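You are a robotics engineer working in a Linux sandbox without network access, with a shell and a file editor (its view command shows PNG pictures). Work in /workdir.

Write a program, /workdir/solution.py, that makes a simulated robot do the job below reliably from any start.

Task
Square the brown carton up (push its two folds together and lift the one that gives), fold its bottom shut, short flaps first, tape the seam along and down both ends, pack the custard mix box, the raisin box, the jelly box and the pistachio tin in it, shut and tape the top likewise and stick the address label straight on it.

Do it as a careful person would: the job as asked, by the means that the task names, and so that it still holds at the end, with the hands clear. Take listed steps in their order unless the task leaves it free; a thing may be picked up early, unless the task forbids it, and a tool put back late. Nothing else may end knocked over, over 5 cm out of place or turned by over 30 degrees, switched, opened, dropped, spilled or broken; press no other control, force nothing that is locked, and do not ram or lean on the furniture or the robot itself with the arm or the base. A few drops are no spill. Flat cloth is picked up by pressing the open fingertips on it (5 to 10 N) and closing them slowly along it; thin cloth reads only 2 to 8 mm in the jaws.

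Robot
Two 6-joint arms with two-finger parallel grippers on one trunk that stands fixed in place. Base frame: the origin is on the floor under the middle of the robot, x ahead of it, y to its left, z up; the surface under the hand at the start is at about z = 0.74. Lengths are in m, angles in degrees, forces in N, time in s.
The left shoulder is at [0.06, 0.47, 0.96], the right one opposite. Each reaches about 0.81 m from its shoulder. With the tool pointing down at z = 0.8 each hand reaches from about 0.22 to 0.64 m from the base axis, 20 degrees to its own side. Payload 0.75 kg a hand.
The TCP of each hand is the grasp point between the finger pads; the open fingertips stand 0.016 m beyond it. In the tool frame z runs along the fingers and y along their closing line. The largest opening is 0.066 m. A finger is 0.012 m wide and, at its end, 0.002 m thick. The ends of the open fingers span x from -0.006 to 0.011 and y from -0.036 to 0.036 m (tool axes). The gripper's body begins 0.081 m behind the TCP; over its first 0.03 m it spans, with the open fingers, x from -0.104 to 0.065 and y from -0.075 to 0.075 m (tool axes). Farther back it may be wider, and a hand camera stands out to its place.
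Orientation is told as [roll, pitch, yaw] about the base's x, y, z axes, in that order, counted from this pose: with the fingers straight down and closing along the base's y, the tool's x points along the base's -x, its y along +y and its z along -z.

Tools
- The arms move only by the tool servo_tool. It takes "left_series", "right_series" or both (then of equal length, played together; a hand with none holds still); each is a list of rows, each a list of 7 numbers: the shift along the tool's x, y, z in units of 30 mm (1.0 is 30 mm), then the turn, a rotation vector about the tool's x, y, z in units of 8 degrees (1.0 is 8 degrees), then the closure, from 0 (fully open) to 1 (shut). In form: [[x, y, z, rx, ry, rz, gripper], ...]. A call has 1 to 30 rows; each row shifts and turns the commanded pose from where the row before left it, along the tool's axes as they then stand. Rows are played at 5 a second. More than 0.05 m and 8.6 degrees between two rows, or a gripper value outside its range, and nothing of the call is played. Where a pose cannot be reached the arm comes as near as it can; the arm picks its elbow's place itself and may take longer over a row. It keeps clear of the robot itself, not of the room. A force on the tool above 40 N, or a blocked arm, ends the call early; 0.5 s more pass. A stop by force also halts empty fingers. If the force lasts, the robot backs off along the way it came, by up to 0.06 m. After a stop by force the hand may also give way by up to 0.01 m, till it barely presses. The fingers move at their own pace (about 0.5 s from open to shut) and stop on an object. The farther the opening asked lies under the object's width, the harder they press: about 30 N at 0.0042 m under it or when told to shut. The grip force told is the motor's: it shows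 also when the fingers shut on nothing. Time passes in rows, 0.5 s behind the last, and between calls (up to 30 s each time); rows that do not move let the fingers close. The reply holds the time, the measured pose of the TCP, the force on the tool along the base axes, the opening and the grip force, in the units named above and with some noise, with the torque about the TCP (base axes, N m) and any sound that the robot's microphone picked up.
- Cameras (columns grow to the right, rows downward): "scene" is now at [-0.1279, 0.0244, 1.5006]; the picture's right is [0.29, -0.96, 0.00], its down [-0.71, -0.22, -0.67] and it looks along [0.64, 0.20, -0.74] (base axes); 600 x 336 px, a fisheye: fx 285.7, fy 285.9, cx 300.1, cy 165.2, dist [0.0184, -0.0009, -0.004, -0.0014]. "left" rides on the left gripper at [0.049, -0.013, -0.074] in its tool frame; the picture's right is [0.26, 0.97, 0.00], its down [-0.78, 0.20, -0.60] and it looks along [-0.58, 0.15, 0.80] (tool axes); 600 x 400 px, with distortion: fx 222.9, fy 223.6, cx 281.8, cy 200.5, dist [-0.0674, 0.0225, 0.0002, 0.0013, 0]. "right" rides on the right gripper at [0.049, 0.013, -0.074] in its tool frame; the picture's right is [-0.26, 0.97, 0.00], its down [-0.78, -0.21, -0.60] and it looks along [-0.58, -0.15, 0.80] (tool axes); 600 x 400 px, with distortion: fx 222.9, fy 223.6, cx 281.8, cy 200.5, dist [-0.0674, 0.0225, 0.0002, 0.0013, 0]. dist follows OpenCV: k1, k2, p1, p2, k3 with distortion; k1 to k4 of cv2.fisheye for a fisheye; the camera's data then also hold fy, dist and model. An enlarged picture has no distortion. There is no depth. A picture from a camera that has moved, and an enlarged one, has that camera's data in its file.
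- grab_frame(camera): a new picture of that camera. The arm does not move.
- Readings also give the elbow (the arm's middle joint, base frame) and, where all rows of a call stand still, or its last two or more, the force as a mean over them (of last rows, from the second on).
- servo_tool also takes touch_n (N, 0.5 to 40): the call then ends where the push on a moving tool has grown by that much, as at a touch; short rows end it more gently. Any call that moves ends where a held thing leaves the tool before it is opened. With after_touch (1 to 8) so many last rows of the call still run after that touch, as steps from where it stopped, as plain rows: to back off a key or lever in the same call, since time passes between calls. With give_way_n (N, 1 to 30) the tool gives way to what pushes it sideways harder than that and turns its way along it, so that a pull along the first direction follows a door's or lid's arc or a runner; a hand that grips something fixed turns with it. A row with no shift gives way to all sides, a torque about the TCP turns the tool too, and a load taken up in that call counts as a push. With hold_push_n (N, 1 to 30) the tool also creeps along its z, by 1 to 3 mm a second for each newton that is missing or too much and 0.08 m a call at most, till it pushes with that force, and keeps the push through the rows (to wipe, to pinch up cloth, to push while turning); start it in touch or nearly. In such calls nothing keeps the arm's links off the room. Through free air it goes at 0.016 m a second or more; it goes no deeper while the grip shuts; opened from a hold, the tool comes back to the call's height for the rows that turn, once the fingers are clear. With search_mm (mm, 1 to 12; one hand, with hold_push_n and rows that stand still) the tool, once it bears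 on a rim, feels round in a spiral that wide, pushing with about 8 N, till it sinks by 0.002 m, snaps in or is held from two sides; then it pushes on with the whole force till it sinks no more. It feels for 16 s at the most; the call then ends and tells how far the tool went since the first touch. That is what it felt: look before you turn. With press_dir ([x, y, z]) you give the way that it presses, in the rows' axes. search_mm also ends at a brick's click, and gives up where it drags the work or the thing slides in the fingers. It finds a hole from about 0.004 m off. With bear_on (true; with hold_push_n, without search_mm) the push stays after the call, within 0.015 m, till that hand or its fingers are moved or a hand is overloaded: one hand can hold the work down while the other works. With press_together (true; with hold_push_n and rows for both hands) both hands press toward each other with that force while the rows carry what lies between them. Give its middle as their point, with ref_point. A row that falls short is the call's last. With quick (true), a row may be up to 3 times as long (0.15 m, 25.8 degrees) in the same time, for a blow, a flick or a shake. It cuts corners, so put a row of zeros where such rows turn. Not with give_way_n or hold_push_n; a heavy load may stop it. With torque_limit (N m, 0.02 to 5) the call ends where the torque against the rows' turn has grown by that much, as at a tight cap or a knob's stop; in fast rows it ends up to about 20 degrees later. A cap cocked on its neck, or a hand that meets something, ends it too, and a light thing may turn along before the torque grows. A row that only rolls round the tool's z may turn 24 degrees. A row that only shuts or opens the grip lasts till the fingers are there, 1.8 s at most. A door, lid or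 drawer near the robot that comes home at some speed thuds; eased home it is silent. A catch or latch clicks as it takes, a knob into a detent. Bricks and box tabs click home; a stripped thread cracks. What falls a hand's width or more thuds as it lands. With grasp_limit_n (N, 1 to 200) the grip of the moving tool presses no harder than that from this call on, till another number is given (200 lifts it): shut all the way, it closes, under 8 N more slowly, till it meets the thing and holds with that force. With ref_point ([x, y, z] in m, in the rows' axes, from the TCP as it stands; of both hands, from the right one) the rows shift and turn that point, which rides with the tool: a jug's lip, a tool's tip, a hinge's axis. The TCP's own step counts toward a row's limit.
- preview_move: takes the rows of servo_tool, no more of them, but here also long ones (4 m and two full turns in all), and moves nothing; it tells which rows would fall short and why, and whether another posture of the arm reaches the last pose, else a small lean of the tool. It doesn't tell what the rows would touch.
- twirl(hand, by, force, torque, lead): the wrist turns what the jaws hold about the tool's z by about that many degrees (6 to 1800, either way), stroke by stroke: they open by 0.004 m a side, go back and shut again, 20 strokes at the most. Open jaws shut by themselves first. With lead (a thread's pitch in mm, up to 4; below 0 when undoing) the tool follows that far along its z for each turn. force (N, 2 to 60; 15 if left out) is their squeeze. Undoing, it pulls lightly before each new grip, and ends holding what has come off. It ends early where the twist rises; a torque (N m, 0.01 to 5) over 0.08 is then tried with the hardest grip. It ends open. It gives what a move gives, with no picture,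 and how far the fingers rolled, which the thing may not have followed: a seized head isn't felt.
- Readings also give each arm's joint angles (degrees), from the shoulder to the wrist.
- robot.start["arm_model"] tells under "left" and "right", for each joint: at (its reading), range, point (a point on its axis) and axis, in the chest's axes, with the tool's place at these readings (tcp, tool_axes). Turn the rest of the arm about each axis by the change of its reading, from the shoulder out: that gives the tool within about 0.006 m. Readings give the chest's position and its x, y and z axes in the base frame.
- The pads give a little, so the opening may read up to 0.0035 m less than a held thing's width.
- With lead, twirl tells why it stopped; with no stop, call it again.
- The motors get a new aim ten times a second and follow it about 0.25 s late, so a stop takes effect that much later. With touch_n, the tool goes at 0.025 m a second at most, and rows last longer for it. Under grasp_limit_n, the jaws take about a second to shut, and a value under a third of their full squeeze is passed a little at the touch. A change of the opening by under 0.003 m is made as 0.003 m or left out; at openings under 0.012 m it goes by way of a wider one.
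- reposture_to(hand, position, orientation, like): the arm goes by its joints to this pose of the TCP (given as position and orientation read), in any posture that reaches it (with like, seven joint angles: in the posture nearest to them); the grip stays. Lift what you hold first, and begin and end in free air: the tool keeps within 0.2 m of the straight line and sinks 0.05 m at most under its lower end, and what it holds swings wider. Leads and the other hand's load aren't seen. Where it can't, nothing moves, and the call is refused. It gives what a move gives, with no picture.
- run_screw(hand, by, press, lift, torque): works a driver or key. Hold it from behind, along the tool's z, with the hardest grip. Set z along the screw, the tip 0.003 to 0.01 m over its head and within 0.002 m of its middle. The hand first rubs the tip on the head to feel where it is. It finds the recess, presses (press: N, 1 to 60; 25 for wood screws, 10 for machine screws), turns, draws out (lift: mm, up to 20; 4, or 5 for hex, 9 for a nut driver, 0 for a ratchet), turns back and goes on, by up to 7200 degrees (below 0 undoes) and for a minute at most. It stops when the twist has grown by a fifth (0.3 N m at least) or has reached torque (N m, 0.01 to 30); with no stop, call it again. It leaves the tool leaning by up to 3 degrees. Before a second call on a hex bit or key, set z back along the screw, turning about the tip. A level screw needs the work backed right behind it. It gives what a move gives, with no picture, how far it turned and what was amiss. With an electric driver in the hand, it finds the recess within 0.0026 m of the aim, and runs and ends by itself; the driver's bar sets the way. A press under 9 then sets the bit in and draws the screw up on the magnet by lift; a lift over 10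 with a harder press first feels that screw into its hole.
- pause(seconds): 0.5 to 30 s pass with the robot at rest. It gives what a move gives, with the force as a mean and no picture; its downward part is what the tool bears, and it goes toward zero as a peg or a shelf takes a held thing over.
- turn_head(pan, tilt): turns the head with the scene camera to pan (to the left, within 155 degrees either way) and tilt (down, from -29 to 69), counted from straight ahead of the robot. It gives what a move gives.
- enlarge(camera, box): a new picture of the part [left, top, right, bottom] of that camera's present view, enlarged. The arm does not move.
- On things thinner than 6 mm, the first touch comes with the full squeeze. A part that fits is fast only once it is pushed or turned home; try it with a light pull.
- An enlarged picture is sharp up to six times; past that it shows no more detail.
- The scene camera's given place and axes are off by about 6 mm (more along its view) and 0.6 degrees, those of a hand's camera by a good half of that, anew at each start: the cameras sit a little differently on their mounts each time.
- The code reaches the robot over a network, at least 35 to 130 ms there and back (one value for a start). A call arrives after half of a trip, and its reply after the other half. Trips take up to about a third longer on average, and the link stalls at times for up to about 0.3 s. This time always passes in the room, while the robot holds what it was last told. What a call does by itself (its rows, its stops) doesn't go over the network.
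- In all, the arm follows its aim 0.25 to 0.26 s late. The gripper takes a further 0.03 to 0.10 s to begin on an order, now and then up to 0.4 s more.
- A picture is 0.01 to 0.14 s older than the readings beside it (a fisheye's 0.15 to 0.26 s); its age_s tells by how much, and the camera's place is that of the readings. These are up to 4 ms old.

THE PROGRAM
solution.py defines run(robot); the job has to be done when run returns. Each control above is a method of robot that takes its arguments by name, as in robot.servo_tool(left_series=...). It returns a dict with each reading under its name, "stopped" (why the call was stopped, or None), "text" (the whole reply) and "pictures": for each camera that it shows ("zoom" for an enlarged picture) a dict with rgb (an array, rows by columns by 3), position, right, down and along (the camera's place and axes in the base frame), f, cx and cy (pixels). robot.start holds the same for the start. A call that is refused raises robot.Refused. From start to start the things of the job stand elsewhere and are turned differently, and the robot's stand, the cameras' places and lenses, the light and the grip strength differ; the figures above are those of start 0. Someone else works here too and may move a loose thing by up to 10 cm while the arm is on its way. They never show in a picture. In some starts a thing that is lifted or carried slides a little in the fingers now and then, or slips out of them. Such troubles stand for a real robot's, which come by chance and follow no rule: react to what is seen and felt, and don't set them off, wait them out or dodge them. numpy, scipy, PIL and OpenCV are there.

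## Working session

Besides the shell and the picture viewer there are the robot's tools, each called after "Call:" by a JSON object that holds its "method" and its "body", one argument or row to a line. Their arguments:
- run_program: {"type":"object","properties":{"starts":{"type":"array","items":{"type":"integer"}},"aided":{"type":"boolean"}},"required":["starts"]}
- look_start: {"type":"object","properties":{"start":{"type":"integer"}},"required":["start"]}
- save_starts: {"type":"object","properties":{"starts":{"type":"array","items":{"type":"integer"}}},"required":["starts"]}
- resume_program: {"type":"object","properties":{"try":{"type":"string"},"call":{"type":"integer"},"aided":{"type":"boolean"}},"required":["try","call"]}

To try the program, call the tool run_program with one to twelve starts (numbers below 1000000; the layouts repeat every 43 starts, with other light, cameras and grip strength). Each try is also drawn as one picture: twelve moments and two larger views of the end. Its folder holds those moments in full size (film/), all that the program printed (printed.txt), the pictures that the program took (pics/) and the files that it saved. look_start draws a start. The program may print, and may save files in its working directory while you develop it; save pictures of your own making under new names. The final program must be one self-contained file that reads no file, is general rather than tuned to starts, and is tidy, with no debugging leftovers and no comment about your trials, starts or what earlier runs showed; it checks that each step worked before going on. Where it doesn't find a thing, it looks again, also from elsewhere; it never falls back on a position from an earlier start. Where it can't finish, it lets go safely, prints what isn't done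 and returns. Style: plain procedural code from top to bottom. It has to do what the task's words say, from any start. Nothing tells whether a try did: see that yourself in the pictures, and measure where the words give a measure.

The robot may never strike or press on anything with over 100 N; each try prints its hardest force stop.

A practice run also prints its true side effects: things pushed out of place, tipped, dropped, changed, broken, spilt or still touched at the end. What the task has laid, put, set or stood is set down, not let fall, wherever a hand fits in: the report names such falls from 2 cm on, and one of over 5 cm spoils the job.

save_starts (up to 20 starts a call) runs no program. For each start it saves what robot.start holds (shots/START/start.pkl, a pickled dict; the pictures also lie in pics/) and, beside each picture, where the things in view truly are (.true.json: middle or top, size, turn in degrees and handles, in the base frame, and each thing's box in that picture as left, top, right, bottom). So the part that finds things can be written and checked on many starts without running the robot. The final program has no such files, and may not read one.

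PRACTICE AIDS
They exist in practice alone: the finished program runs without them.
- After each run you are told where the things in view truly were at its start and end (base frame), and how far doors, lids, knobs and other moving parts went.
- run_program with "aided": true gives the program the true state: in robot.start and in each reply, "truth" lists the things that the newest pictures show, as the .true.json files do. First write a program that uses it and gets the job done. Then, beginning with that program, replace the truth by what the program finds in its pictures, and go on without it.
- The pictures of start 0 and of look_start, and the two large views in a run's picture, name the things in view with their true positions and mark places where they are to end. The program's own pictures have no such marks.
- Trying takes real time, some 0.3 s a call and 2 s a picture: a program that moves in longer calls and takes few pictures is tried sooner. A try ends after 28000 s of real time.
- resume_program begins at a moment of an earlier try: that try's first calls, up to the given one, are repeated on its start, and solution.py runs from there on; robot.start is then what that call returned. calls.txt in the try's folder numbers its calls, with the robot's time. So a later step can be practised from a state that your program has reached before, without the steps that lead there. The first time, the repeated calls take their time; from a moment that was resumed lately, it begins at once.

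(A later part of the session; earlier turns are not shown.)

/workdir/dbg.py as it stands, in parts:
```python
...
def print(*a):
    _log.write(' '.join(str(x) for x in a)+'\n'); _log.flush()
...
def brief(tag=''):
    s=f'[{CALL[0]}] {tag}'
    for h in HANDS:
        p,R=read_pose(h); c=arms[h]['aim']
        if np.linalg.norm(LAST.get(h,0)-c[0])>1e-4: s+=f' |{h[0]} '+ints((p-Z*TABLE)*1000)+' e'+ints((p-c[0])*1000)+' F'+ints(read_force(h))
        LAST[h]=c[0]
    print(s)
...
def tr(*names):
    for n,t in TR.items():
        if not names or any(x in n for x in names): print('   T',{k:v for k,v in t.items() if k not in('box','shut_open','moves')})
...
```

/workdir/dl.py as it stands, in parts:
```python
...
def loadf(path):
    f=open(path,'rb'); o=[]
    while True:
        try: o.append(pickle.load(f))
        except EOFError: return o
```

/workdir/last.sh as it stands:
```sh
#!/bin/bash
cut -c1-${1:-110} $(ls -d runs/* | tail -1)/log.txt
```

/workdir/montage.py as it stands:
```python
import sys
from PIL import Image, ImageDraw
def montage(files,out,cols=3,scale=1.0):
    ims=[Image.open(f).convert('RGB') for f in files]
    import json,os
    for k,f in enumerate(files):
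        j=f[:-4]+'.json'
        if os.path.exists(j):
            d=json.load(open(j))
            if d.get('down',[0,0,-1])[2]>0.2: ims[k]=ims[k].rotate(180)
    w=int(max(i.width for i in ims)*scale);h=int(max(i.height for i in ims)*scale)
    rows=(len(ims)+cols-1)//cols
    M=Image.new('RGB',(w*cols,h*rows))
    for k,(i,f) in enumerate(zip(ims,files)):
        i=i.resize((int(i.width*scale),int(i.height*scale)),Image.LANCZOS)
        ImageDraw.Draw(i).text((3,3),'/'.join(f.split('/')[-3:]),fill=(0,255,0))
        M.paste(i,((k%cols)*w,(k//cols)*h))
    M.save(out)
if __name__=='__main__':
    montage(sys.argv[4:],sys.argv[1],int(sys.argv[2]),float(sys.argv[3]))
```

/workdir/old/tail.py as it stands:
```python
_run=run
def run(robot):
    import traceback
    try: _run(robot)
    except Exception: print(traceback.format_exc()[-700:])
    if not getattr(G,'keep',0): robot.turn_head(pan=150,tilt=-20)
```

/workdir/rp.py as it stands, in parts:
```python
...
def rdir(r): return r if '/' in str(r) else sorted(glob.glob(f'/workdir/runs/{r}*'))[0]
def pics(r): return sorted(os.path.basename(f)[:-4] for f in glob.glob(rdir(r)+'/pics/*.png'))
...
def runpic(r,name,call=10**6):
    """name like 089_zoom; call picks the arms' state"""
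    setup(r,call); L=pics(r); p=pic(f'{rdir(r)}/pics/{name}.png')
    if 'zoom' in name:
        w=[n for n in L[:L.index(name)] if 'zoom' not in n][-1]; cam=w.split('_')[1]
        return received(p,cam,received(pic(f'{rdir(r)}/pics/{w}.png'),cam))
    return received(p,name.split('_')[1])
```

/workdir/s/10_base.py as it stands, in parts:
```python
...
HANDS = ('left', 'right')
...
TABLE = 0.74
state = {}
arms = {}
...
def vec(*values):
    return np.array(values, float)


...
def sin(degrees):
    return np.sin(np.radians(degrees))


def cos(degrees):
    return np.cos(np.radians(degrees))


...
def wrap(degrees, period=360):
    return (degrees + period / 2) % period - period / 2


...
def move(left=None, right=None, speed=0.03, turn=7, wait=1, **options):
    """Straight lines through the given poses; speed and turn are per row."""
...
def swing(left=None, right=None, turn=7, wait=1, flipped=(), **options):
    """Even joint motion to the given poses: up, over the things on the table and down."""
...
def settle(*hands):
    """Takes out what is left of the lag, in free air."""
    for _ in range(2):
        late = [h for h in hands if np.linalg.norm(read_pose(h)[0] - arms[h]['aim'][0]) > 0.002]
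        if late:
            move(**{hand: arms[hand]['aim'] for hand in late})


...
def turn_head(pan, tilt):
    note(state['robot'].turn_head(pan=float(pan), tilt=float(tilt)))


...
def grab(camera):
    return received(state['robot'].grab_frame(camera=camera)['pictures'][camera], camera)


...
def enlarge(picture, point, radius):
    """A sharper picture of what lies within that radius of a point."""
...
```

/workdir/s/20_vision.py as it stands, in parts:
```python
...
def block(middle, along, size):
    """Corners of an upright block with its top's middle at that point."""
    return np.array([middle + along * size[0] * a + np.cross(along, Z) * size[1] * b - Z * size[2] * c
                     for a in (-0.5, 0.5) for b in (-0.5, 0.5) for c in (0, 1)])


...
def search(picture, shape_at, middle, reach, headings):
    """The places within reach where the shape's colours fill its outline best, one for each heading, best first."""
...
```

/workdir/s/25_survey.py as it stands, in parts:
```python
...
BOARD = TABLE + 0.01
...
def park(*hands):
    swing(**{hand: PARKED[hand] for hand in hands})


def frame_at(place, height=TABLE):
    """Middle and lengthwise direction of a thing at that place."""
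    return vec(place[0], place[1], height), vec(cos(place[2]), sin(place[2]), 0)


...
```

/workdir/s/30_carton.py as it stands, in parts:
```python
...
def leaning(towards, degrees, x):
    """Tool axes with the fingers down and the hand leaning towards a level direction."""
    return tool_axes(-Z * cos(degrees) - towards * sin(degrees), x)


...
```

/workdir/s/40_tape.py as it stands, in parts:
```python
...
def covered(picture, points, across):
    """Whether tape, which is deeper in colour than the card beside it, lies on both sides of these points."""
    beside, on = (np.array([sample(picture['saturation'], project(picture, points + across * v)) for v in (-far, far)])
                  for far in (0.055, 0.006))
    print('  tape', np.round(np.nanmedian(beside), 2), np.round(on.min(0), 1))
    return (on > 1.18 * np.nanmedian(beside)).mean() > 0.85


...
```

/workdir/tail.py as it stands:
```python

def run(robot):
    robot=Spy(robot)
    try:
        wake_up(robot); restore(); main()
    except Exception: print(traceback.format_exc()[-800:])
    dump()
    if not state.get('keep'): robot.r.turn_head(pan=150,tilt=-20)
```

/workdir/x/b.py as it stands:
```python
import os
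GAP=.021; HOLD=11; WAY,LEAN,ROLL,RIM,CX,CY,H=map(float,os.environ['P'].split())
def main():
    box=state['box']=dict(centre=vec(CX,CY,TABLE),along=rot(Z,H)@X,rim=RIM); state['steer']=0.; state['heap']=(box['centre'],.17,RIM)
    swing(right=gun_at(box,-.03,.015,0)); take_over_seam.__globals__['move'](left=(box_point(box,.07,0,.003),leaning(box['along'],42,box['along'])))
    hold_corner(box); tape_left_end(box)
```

Call:
{"method": "look_start", "body": {
  "start": 2
}}

```text
time_s: 0.0
left_position: [0.4011, 0.5854, 0.9373]
left_orientation: [-0.5, 1.5, 0.1]
left_force: [0.4, -0.8, 0.4]
left_torque: [-0.02, -0.01, -0.05]
left_finger_gap: 0.0661
left_finger_force: 0.1
left_joint angles: [-18.6, 5.7, 0.0, 107.0, 0.0, 69.0, -18.5]
left_elbow: [0.1439, 0.4979, 1.2528]
right_position: [0.3445, -0.3825, 1.0761]
right_orientation: [-0.3, 0.6, 0.0]
right_force: [0.5, 0.8, 0.5]
right_torque: [0.03, 0.01, 0.0]
right_finger_gap: 0.0661
right_finger_force: 0.0
right_joint angles: [17.1, -11.2, 0.0, 99.3, -0.1, 92.6, 17.0]
right_elbow: [0.0599, -0.4702, 1.2659]
chest position: [0.0, -0.0002, 0.9601]
chest axes: [[1.0, 0.0, 0.0], [0.0, 1.0, 0.0], [0.0, 0.0, 1.0]]
head pan, tilt: [-2.1, 67.6]
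pictures: runs/098_start2/pics/000_scene.png, runs/098_start2/pics/000_right.png, runs/098_start2/pics/000_left.png
```

View /workdir/runs/098_start2/pics/000_scene.png

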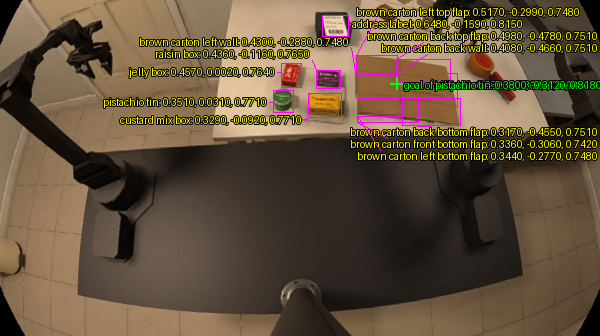

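```bash
cd /workdir && cat > x/q.py <<'E'
def main():
    park(*HANDS); turn_head(-14,48)
    p=grab('scene'); cv2.imwrite('whole.png',cv2.resize(p['rgb'][...,::-1],None,fx=2,fy=2)); tr('board','feeder','leaf','gun','label','table')
    z=enlarge(p,vec(0.42,-0.05,TABLE),0.36); cv2.imwrite('zoom.png',z['rgb'][...,::-1]); tr('board')
    print([k for k in TR]); state['keep']=True
E
./b.py k,q
```

```text
(no output)
```

Call:
{"method": "run_program", "body": {
  "starts": [2],
  "aided": true
}}

```text
start 2: the program ran to its end; ended at 4 s after 4 calls; force stops 0; side effects: none; picture: runs/099_start2/film.png
truly, at the start (base frame, m): custard mix box middle [0.329, -0.092, 0.771], turned -97.0 degrees; brown carton inside top [0.38, -0.312, 0.818], turned -97.0 degrees; raisin box middle [0.436, -0.116, 0.765], turned -97.0 degrees; jelly box middle [0.457, 0.002, 0.764], turned -13.0 degrees; pistachio tin middle [0.351, 0.031, 0.771], turned -100.0 degrees; address label middle [0.648, -0.159, 0.815], turned -89.0 degrees; brown carton back bottom flap middle [0.317, -0.455, 0.751], turned to 0.0 degrees (shut 90.0, open 0.0); brown carton front bottom flap middle [0.336, -0.306, 0.742], turned to 0.0 degrees (shut 90.0, open 0.0); brown carton left bottom flap middle [0.344, -0.277, 0.748], turned to 0.0 degrees (shut 90.0, open 0.0); brown carton back wall middle [0.408, -0.466, 0.751], turned to 178.0 degrees (shut 90.0, open 0.0); brown carton left wall middle [0.43, -0.288, 0.748], turned to 2.0 degrees (shut 90.0, open 0.0); brown carton back top flap middle [0.498, -0.478, 0.751], turned to 0.0 degrees (shut 90.0, open 0.0); brown carton left top flap middle [0.517, -0.299, 0.748], turned to 0.0 degrees (shut 90.0, open 0.0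); brown carton front top flap middle [0.517, -0.329, 0.742], turned to 0.0 degrees (shut 90.0, open 0.0)
truly, at the end (base frame, m): brown carton middle [0.427, -0.318, 0.742], turned -97.0 degrees; custard mix box middle [0.329, -0.092, 0.771], turned -97.0 degrees; brown carton inside top [0.38, -0.312, 0.818], turned -97.0 degrees; raisin box middle [0.436, -0.116, 0.765], turned -97.0 degrees; jelly box middle [0.457, 0.002, 0.764], turned -13.0 degrees; pistachio tin middle [0.351, 0.031, 0.771], turned -100.0 degrees; address label middle [0.648, -0.159, 0.815], turned -89.0 degrees; brown carton right bottom flap middle [0.317, -0.485, 0.744], turned to -0.0 degrees (shut 90.0, open 0.0); brown carton back bottom flap middle [0.317, -0.455, 0.751], turned to 0.0 degrees (shut 90.0, open 0.0); brown carton right wall middle [0.404, -0.496, 0.744], turned to 2.0 degrees (shut 90.0, open 0.0); brown carton back wall middle [0.408, -0.466, 0.751], turned to 178.0 degrees (shut 90.0, open 0.0); red tape gun middle [0.51, -0.773, 0.769], turned 23.0 degrees; brown carton back top flap middle [0.498, -0.478, 0.751], turned to 0.0 degrees (shut 90.0, open 0.0); brown carton front bottom flap middle [0.336, -0.306, 0.742], turned to 0.0 degrees (shut 90.0, open 0.0)
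truly, parts that move: brown carton back bottom flap turns from 90 (shut) to 0 (open) degrees: 0 at the start, 0 to 0 on the way, 0 at the end; brown carton front bottom flap turns from 90 (shut) to 0 (open) degrees: 0 at the start, 0 to 0 on the way, 0 at the end; brown carton left bottom flap turns from 90 (shut) to 0 (open) degrees: 0 at the start, 0 to 0 on the way, 0 at the end; brown carton back wall turns from 90 (shut) to 0 (open) degrees: 178 at the start, 178 to 178 on the way, 178 at the end; brown carton left wall turns from 90 (shut) to 0 (open) degrees: 2 at the start, 2 to 2 on the way, 2 at the end; brown carton back top flap turns from 90 (shut) to 0 (open) degrees: 0 at the start, 0 to 0 on the way, 0 at the end; brown carton left top flap turns from 90 (shut) to 0 (open) degrees: 0 at the start, 0 to 0 on the way, 0 at the end; brown carton front top flap turns from 90 (shut) to 0 (open) degrees: 0 at the start, 0 to 0 on the way, 0 at the end
```

View /workdir/runs/099_start2/whole.png

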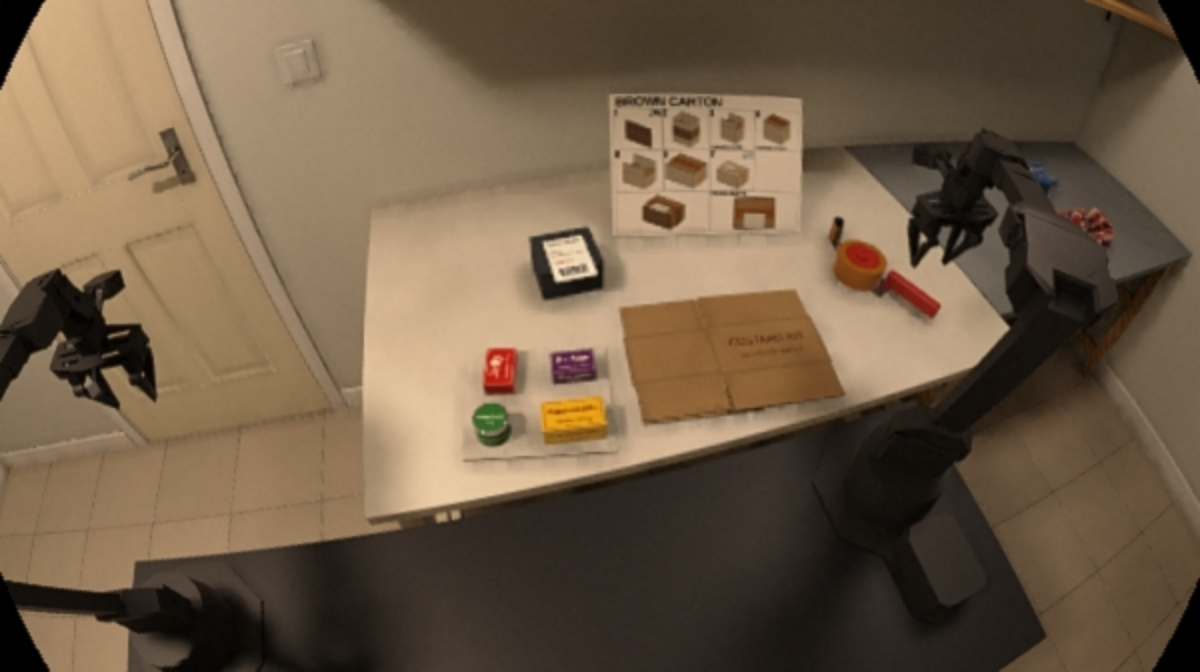

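```bash
cd /workdir && ./last.sh 260; grep -h -o '"name": "goods board"[^}]*' shots/*/pics/*scene.true.json | cut -c1-220 | head -20
```

```text
   T {'name': 'address label', 'centre': [0.648, -0.159, 0.815], 'size': [0.076, 0.114, 0.0], 'yaw': -89.0, 'tilt': 0, 'foot_top_z': [0.814, 0.816]}
   T {'name': 'red tape gun', 'centre': [0.51, -0.773, 0.769], 'size': [0.307, 0.125, 0.058], 'yaw': 23.0, 'tilt': 0, 'foot_top_z': [0.74, 0.798], 'handles': [[0.43, -0.826, 0.769]]}
['custard mix box', 'brown carton inside', 'raisin box', 'jelly box', 'pistachio tin', 'address label', 'brown carton back bottom flap', 'brown carton front bottom flap', 'brown carton left bottom flap', 'brown carton back wall', 'brown carton left wall', 'bro
"name": "goods board", "centre": [0.373, 0.16, 0.745], "size": [0.24, 0.21, 0.01], "yaw": -88.0, "tilt": 0, "foot_top_z": [0.74, 0.75], "box": [258, 170, 347, 239]
"name": "goods board", "centre": [0.398, 0.2, 0.745], "size": [0.24, 0.21, 0.01], "yaw": -90.0, "tilt": 0, "foot_top_z": [0.74, 0.75], "box": [172, 87, 249, 151]
"name": "goods board", "centre": [0.348, 0.2, 0.745], "size": [0.24, 0.21, 0.01], "yaw": -90.0, "tilt": 0, "foot_top_z": [0.74, 0.75], "box": [282, 184, 379, 265]
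"name": "goods board", "centre": [0.348, 0.15, 0.745], "size": [0.24, 0.21, 0.01], "yaw": -90.0, "tilt": 0, "foot_top_z": [0.74, 0.75], "box": [283, 59, 381, 138]
"name": "goods board", "centre": [0.358, 0.227, 0.745], "size": [0.24, 0.21, 0.01], "yaw": -98.0, "tilt": 0, "foot_top_z": [0.74, 0.75], "box": [254, 147, 350, 226]
"name": "goods board", "centre": [0.37, 0.233, 0.745], "size": [0.24, 0.21, 0.01], "yaw": -89.0, "tilt": 0, "foot_top_z": [0.74, 0.75], "box": [163, 145, 240, 213]
"name": "goods board", "centre": [0.374, 0.275, 0.745], "size": [0.24, 0.21, 0.01], "yaw": -172.0, "tilt": 0, "foot_top_z": [0.74, 0.75], "box": [174, 131, 240, 204]
"name": "goods board", "centre": [0.366, 0.128, 0.745], "size": [0.24, 0.21, 0.01], "yaw": -97.0, "tilt": 0, "foot_top_z": [0.74, 0.75], "box": [150, 198, 232, 280]
"name": "goods board", "centre": [0.359, 0.247, 0.745], "size": [0.24, 0.21, 0.01], "yaw": 83.0, "tilt": 0, "foot_top_z": [0.74, 0.75], "box": [243, 118, 340, 184]
"name": "goods board", "centre": [0.384, 0.232, 0.745], "size": [0.24, 0.21, 0.01], "yaw": -91.0, "tilt": 0, "foot_top_z": [0.74, 0.75], "box": [270, 46, 367, 121]
"name": "goods board", "centre": [0.358, 0.26, 0.745], "size": [0.24, 0.21, 0.01], "yaw": -91.0, "tilt": 0, "foot_top_z": [0.74, 0.75], "box": [207, 74, 295, 139]
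"name": "goods board", "centre": [0.348, 0.25, 0.745], "size": [0.24, 0.21, 0.01], "yaw": -90.0, "tilt": 0, "foot_top_z": [0.74, 0.75], "box": [282, 118, 377, 196]
"name": "goods board", "centre": [0.398, 0.15, 0.745], "size": [0.24, 0.21, 0.01], "yaw": -90.0, "tilt": 0, "foot_top_z": [0.74, 0.75], "box": [236, 119, 319, 181]
"name": "goods board", "centre": [0.388, 0.131, 0.745], "size": [0.24, 0.21, 0.01], "yaw": -95.0, "tilt": 0, "foot_top_z": [0.74, 0.75], "box": [133, 203, 217, 293]
"name": "goods board", "centre": [0.398, 0.187, 0.745], "size": [0.24, 0.21, 0.01], "yaw": -106.0, "tilt": 0, "foot_top_z": [0.74, 0.75], "box": [238, 128, 331, 201]
"name": "goods board", "centre": [0.367, 0.248, 0.745], "size": [0.24, 0.21, 0.01], "yaw": 110.0, "tilt": 0, "foot_top_z": [0.74, 0.75], "box": [296, 59, 383, 127]
"name": "goods board", "centre": [0.424, 0.163, 0.745], "size": [0.24, 0.21, 0.01], "yaw": -108.0, "tilt": 0, "foot_top_z": [0.74, 0.75], "box": [170, 213, 261, 278]
"name": "goods board", "centre": [0.43, 0.269, 0.745], "size": [0.24, 0.21, 0.01], "yaw": 60.0, "tilt": 0, "foot_top_z": [0.74, 0.75], "box": [225, 261, 321, 330]
"name": "goods board", "centre": [0.383, 0.139, 0.745], "size": [0.24, 0.21, 0.01], "yaw": -94.0, "tilt": 0, "foot_top_z": [0.74, 0.75], "box": [250, 76, 343, 146]
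```

```bash
cd /workdir && cat > x/q.py <<'E'
def main():
    park(*HANDS); turn_head(-4,52)
    def look(n):
        p=grab('scene'); z=enlarge(p,vec(0.4,-0.0,TABLE),0.28); cv2.imwrite(f'z{n}.jpg',z['rgb'][...,::-1]); tr('board','jelly')
    look(0)
    arms['right']['grip']=1.0
    c=vec(0.392,-0.047,TABLE); a=vec(cos(80),sin(80),0)
    def tip(u,z): return c+a*u+Z*z, leaning(-a,15,X)
    swing(right=tip(-0.14,0.08)); move(right=tip(-0.14,0.02),speed=0.01); settle('right'); move(right=tip(-0.14,0.003),speed=0.005,free=False); brief()
    for u in (-0.13,-0.12,-0.11,-0.1,-0.09):
        move(right=tip(u,0.003),speed=0.005,free=False); brief()
    move(right=[tip(-0.13,0.003),tip(-0.14,0.08)],speed=0.01,free=False); park('right'); look(1)
    state['keep']=True
E
./b.py k,q
```

```text
(no output)
```

Call:
{"method": "run_program", "body": {
  "starts": [2],
  "aided": true
}}

```text
start 2: the program ran to its end; ended at 30 s after 16 calls; force stops 0; side effects: none; picture: runs/100_start2/film.png
truly, at the start (base frame, m): custard mix box middle [0.329, -0.092, 0.771], turned -97.0 degrees; brown carton inside top [0.38, -0.312, 0.818], turned -97.0 degrees; raisin box middle [0.436, -0.116, 0.765], turned -97.0 degrees; jelly box middle [0.457, 0.002, 0.764], turned -13.0 degrees; pistachio tin middle [0.351, 0.031, 0.771], turned -100.0 degrees; address label middle [0.648, -0.159, 0.815], turned -89.0 degrees; brown carton back bottom flap middle [0.317, -0.455, 0.751], turned to 0.0 degrees (shut 90.0, open 0.0); brown carton front bottom flap middle [0.336, -0.306, 0.742], turned to 0.0 degrees (shut 90.0, open 0.0); brown carton left bottom flap middle [0.344, -0.277, 0.748], turned to 0.0 degrees (shut 90.0, open 0.0); brown carton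 back wall middle [0.408, -0.466, 0.751], turned to 178.0 degrees (shut 90.0, open 0.0); brown carton left wall middle [0.43, -0.288, 0.748], turned to 2.0 degrees (shut 90.0, open 0.0); brown carton back top flap middle [0.498, -0.478, 0.751], turned to 0.0 degrees (shut 90.0, open 0.0); brown carton left top flap middle [0.517, -0.299, 0.748], turned to 0.0 degrees (shut 90.0, open 0.0); brown carton front top flap middle [0.517, -0.329, 0.742], turned to 0.0 degrees (shut 90.0, open 0.0)
truly, at the end (base frame, m): brown carton middle [0.427, -0.318, 0.742], turned -97.0 degrees; custard mix box middle [0.334, -0.067, 0.771], turned -96.0 degrees; brown carton inside top [0.38, -0.312, 0.818], turned -97.0 degrees; raisin box middle [0.441, -0.088, 0.765], turned -96.0 degrees; jelly box middle [0.46, 0.03, 0.764], turned -12.0 degrees; pistachio tin middle [0.353, 0.056, 0.771], turned -99.0 degrees; address label middle [0.648, -0.159, 0.815], turned -89.0 degrees; brown carton right bottom flap middle [0.317, -0.485, 0.744], turned to -0.0 degrees (shut 90.0, open 0.0); brown carton right wall middle [0.404, -0.496, 0.744], turned to 2.0 degrees (shut 90.0, open 0.0); brown carton back bottom flap middle [0.317, -0.455, 0.751], turned to 0.0 degrees (shut 90.0, open 0.0); brown carton back wall middle [0.408, -0.466, 0.751], turned to 178.0 degrees (shut 90.0, open 0.0); red tape gun middle [0.51, -0.773, 0.769], turned 23.0 degrees; brown carton back top flap middle [0.498, -0.478, 0.751], turned to 0.0 degrees (shut 90.0, open 0.0); brown carton front bottom flap middle [0.336, -0.306, 0.742], turned to 0.0 degrees (shut 90.0, open 0.0); brown carton left bottom flap middle [0.344, -0.277, 0.748], turned to 0.0 degrees (shut 90.0, open 0.0)
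truly, parts that move: brown carton back bottom flap turns from 90 (shut) to 0 (open) degrees: 0 at the start, 0 to 0 on the way, 0 at the end; brown carton front bottom flap turns from 90 (shut) to 0 (open) degrees: 0 at the start, 0 to 0 on the way, 0 at the end; brown carton left bottom flap turns from 90 (shut) to 0 (open) degrees: 0 at the start, 0 to 0 on the way, 0 at the end; brown carton back wall turns from 90 (shut) to 0 (open) degrees: 178 at the start, 178 to 178 on the way, 178 at the end; brown carton left wall turns from 90 (shut) to 0 (open) degrees: 2 at the start, 2 to 2 on the way, 2 at the end; brown carton back top flap turns from 90 (shut) to 0 (open) degrees: 0 at the start, 0 to 0 on the way, 0 at the end; brown carton left top flap turns from 90 (shut) to 0 (open) degrees: 0 at the start, 0 to 0 on the way, 0 at the end; brown carton front top flap turns from 90 (shut) to 0 (open) degrees: 0 at the start, 0 to 0 on the way, 0 at the end
```

```bash
cd /workdir && ./last.sh 200; R=$(ls -d runs/* | sort -V | tail -1); python3 montage.py v/m.png 2 1 $R/z0.jpg $R/z1.jpg
```

```text
   T {'name': 'jelly box', 'centre': [0.457, 0.002, 0.764], 'size': [0.078, 0.05, 0.028], 'yaw': -13.0, 'tilt': 0, 'foot_top_z': [0.75, 0.778]}
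[7]  |l 329,499,261 e-1,-1,1 F2,0,0 |r 367,-186,2 e-1,-1,-1 F0,-1,3
[8]  |r 369,-176,3 e0,-1,0 F-3,-3,1
[9]  |r 371,-167,3 e0,-2,0 F-4,-4,2
[10]  |r 374,-159,2 e1,-4,-1 F-3,-5,1
[11]  |r 376,-150,2 e2,-4,-1 F-3,-6,2
[12]  |r 377,-140,2 e1,-5,-1 F-3,-6,1
   T {'name': 'jelly box', 'centre': [0.46, 0.03, 0.764], 'size': [0.078, 0.05, 0.028], 'yaw': -12.0, 'tilt': 0, 'foot_top_z': [0.75, 0.778]}
   T {'name': 'goods board', 'centre': [0.401, -0.021, 0.745], 'size': [0.24, 0.21, 0.01], 'yaw': -99.0, 'tilt': 0, 'foot_top_z': [0.74, 0.75]}
```

View /workdir/v/m.png

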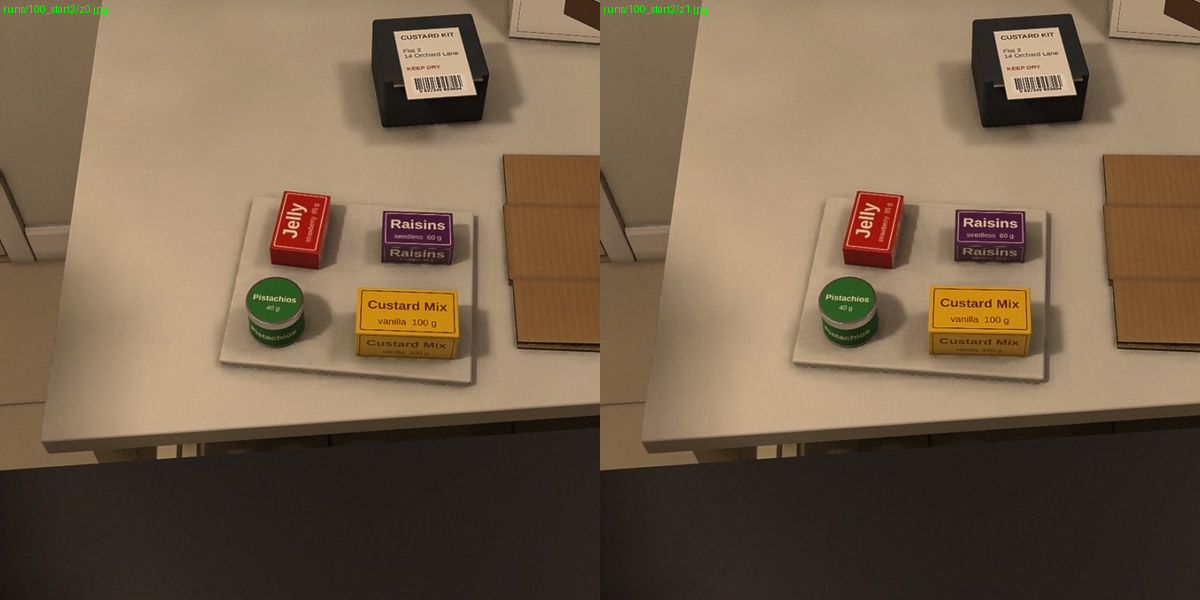

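```bash
cd /workdir && cat rp.py | head -40; ls runs/095_start21/pics | head -30 | tr '\n' ' '; ls runs/100_start2/pics
```

```text
from vz import *
def rdir(r): return r if '/' in str(r) else sorted(glob.glob(f'/workdir/runs/{r}*'))[0]
def pics(r): return sorted(os.path.basename(f)[:-4] for f in glob.glob(rdir(r)+'/pics/*.png'))
def setup(r,call=10**6):
    d=[x for x in loadf(rdir(r)+'/dat.pkl') if x[0]<=call][-1]; arms.update(d[1]); state.update(d[4]); state['reply']=d[2]; return d
def runpic(r,name,call=10**6):
    """name like 089_zoom; call picks the arms' state"""
    setup(r,call); L=pics(r); p=pic(f'{rdir(r)}/pics/{name}.png')
    if 'zoom' in name:
        w=[n for n in L[:L.index(name)] if 'zoom' not in n][-1]; cam=w.split('_')[1]
        return received(p,cam,received(pic(f'{rdir(r)}/pics/{w}.png'),cam))
    return received(p,name.split('_')[1])
000_left.json 000_left.png 000_right.json 000_right.png 000_scene.json 000_scene.png 004_scene.json 004_scene.png 005_scene.json 005_scene.png 006_zoom.json 006_zoom.png 007_scene.json 007_scene.png 008_zoom.json 008_zoom.png 009_scene.json 009_scene.png 010_zoom.json 010_zoom.png 011_scene.json 011_scene.png 012_zoom.json 012_zoom.png 013_scene.json 013_scene.png 014_zoom.json 014_zoom.png 015_scene.json 015_scene.png 000_left.json
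000_left.png
000_right.json
000_right.png
000_scene.json
000_scene.png
003_scene.json
003_scene.png
004_zoom.json
004_zoom.png
019_scene.json
019_scene.png
020_zoom.json
020_zoom.png
```

```bash
cd /workdir && cat > /tmp/t.py <<'E'
from rp import *
def edges(p):
    g=np.log(p['value']+0.03)
    m=ndimage.gaussian_gradient_magnitude(g,1.2)
    return np.clip(m/0.012-0.25,0,1)*np.clip(2-ndimage.maximum_filter(p['saturation'],7)/0.15,0,1)
def board_shape(place):
    middle,along=frame_at(place,BOARD-0.002); ahead=np.cross(along,Z)
    return [('edge',block(middle+way*half*s,np.cross(way,Z),(length,0.006,0.006))) for way,half,length in ((along,0.12,0.21),(ahead,0.105,0.24)) for s in(-1,1)]
_l=likeness
import vz,dl
ims=[]
for r,names in [('100_start2',['004_zoom','020_zoom'])]+[(f'095_start{n}',None) for n in (10,20,21,23,24,25,27,46,51,58,61)]:
    D=loadf(rdir(r)+'/dat.pkl'); t=[d[3]['goods board'] for d in D if 'goods board' in d[3]][-1]
    L=pics(r); names=names or [L[3],[n for n in L if 'scene' in n][-1]]
    for n in names:
        p=runpic(r,n); p['edge']=edges(p).astype(np.float32)
        g=vec(t['centre'][0]+0.02,t['centre'][1]-0.03,t['yaw']+7)
        f=search(p,board_shape,g,0.12,g[2]+np.arange(-30,31,3))
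        print(r,n,round(f[0][0],2),np.round((f[0][1][:2]-t['centre'][:2])*1000),round(wrap(f[0][1][2]-t['yaw'],180)))
        ims.append(cv2.resize((p['edge']*255).astype(np.uint8),(400,224 if 'scene' in n else 224)))
cv2.imwrite('v/m.png',np.vstack([np.hstack(ims[i:i+3]) for i in range(0,6,3)]))
E
PYTHONPATH=.:$PYTHONPATH python3 /tmp/t.py
```

```text
100_start2 004_zoom 0.51 [  2. -30.] 4
100_start2 020_zoom 0.56 [8. 1.] 4
095_start10 004_scene 0.42 [124.   1.] 1
095_start10 706_scene 0.35 [8. 7.] 1
095_start20 004_scene 0.4 [8. 1.] 1
095_start20 693_scene 0.39 [8. 1.] 1
095_start21 004_scene 0.37 [2. 1.] 4
095_start21 743_scene 0.42 [ 8. 13.] -5
095_start23 004_scene 0.37 [8. 7.] 4
095_start23 723_scene 0.48 [14.  7.] 1
095_start24 004_scene 0.33 [ 87. -18.] 25
095_start24 707_scene 0.4 [-4. -6.] -2
095_start25 004_scene 0.4 [124. -24.] 10
095_start25 696_scene 0.39 [20. 31.] -17
095_start27 004_scene 0.38 [-4.  1.] 4
095_start27 723_scene 0.41 [2. 7.] 1
095_start46 004_scene 0.39 [2. 7.] 4
095_start46 700_scene 0.38 [  2. -18.] -2
095_start51 004_scene 0.34 [-17.  -6.] 7
095_start51 699_scene 0.37 [-29. -12.] -2
095_start58 004_scene 0.38 [ 2. 13.] -2
095_start58 698_scene 0.39 [2. 7.] -2
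095_start61 004_scene 0.36 [130. -67.] -2
095_start61 690_scene 0.5 [8. 1.] 1
```

```bash
cd /workdir && cat > /tmp/t2.py <<'E'
exec(open('/tmp/t.py').read().split("ims=[]")[0])
for r in [f'095_start{n}' for n in (10,20,21,23,24,25,27,43,46,51,58,61)]+[f'093_start{n}' for n in (4,7,14,22,26)]:
    D=loadf(rdir(r)+'/dat.pkl'); t=[d[3]['goods board'] for d in D if 'goods board' in d[3]][0]
    L=pics(r); k=[i for i,n in enumerate(L) if 'scene' in n and all('zoom' in m for m in L[i+1:i+4])][0]
    p=runpic(r,L[k+1],3); p['edge']=edges(p).astype(np.float32)
    g=vec(t['centre'][0]-0.005,t['centre'][1]+0.004,0)
    f=search(p,board_shape,g,0.03,range(0,180,3))
    print(r,L[k+1],round(f[0][0],2),np.round((f[0][1][:2]-t['centre'][:2])*1000),round(wrap(f[0][1][2]-t['yaw'],180)), [ (round(s,2),round(wrap(q[2]-t['yaw'],180))) for s,q in f if abs(wrap(q[2]-t['yaw'],180))>15][:1])
E
PYTHONPATH=.:$PYTHONPATH python3 /tmp/t2.py
```

```text
095_start10 070_zoom 0.41 [ 1. -2.] 0 [(np.float32(0.29), -90)]
095_start20 067_zoom 0.42 [13. 22.] 3 [(np.float32(0.26), -87)]
095_start21 064_zoom 0.53 [-17.   4.] 0 [(np.float32(0.29), 87)]
095_start23 064_zoom 0.42 [7. 4.] 0 [(np.float32(0.28), 87)]
095_start24 068_zoom 0.41 [7. 4.] 0 [(np.float32(0.38), -90)]
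095_start25 062_zoom 0.5 [ -5. -14.] 2 [(np.float32(0.29), -82)]
095_start27 064_zoom 0.48 [-5. -2.] 0 [(np.float32(0.28), -90)]
095_start43 063_zoom 0.4 [-11.  -2.] 1 [(np.float32(0.31), -89)]
095_start46 063_zoom 0.51 [-11.  -2.] 0 [(np.float32(0.28), -90)]
095_start51 065_zoom 0.41 [-5. 16.] 0 [(np.float32(0.36), -90)]
095_start58 061_zoom 0.53 [-11.  -2.] 1 [(np.float32(0.3), -86)]
095_start61 063_zoom 0.37 [19. -8.] -2 [(np.float32(0.23), 82)]
093_start4 063_zoom 0.42 [1. 4.] 2 [(np.float32(0.27), 17)]
093_start7 063_zoom 0.52 [-5. -2.] 0 [(np.float32(0.31), -87)]
093_start14 063_zoom 0.44 [ 1. -2.] 1 [(np.float32(0.31), 88)]
093_start22 062_zoom 0.45 [-5. 16.] 2 [(np.float32(0.35), 89)]
093_start26 063_zoom 0.47 [ 1. -8.] 0 [(np.float32(0.25), -90)]
```

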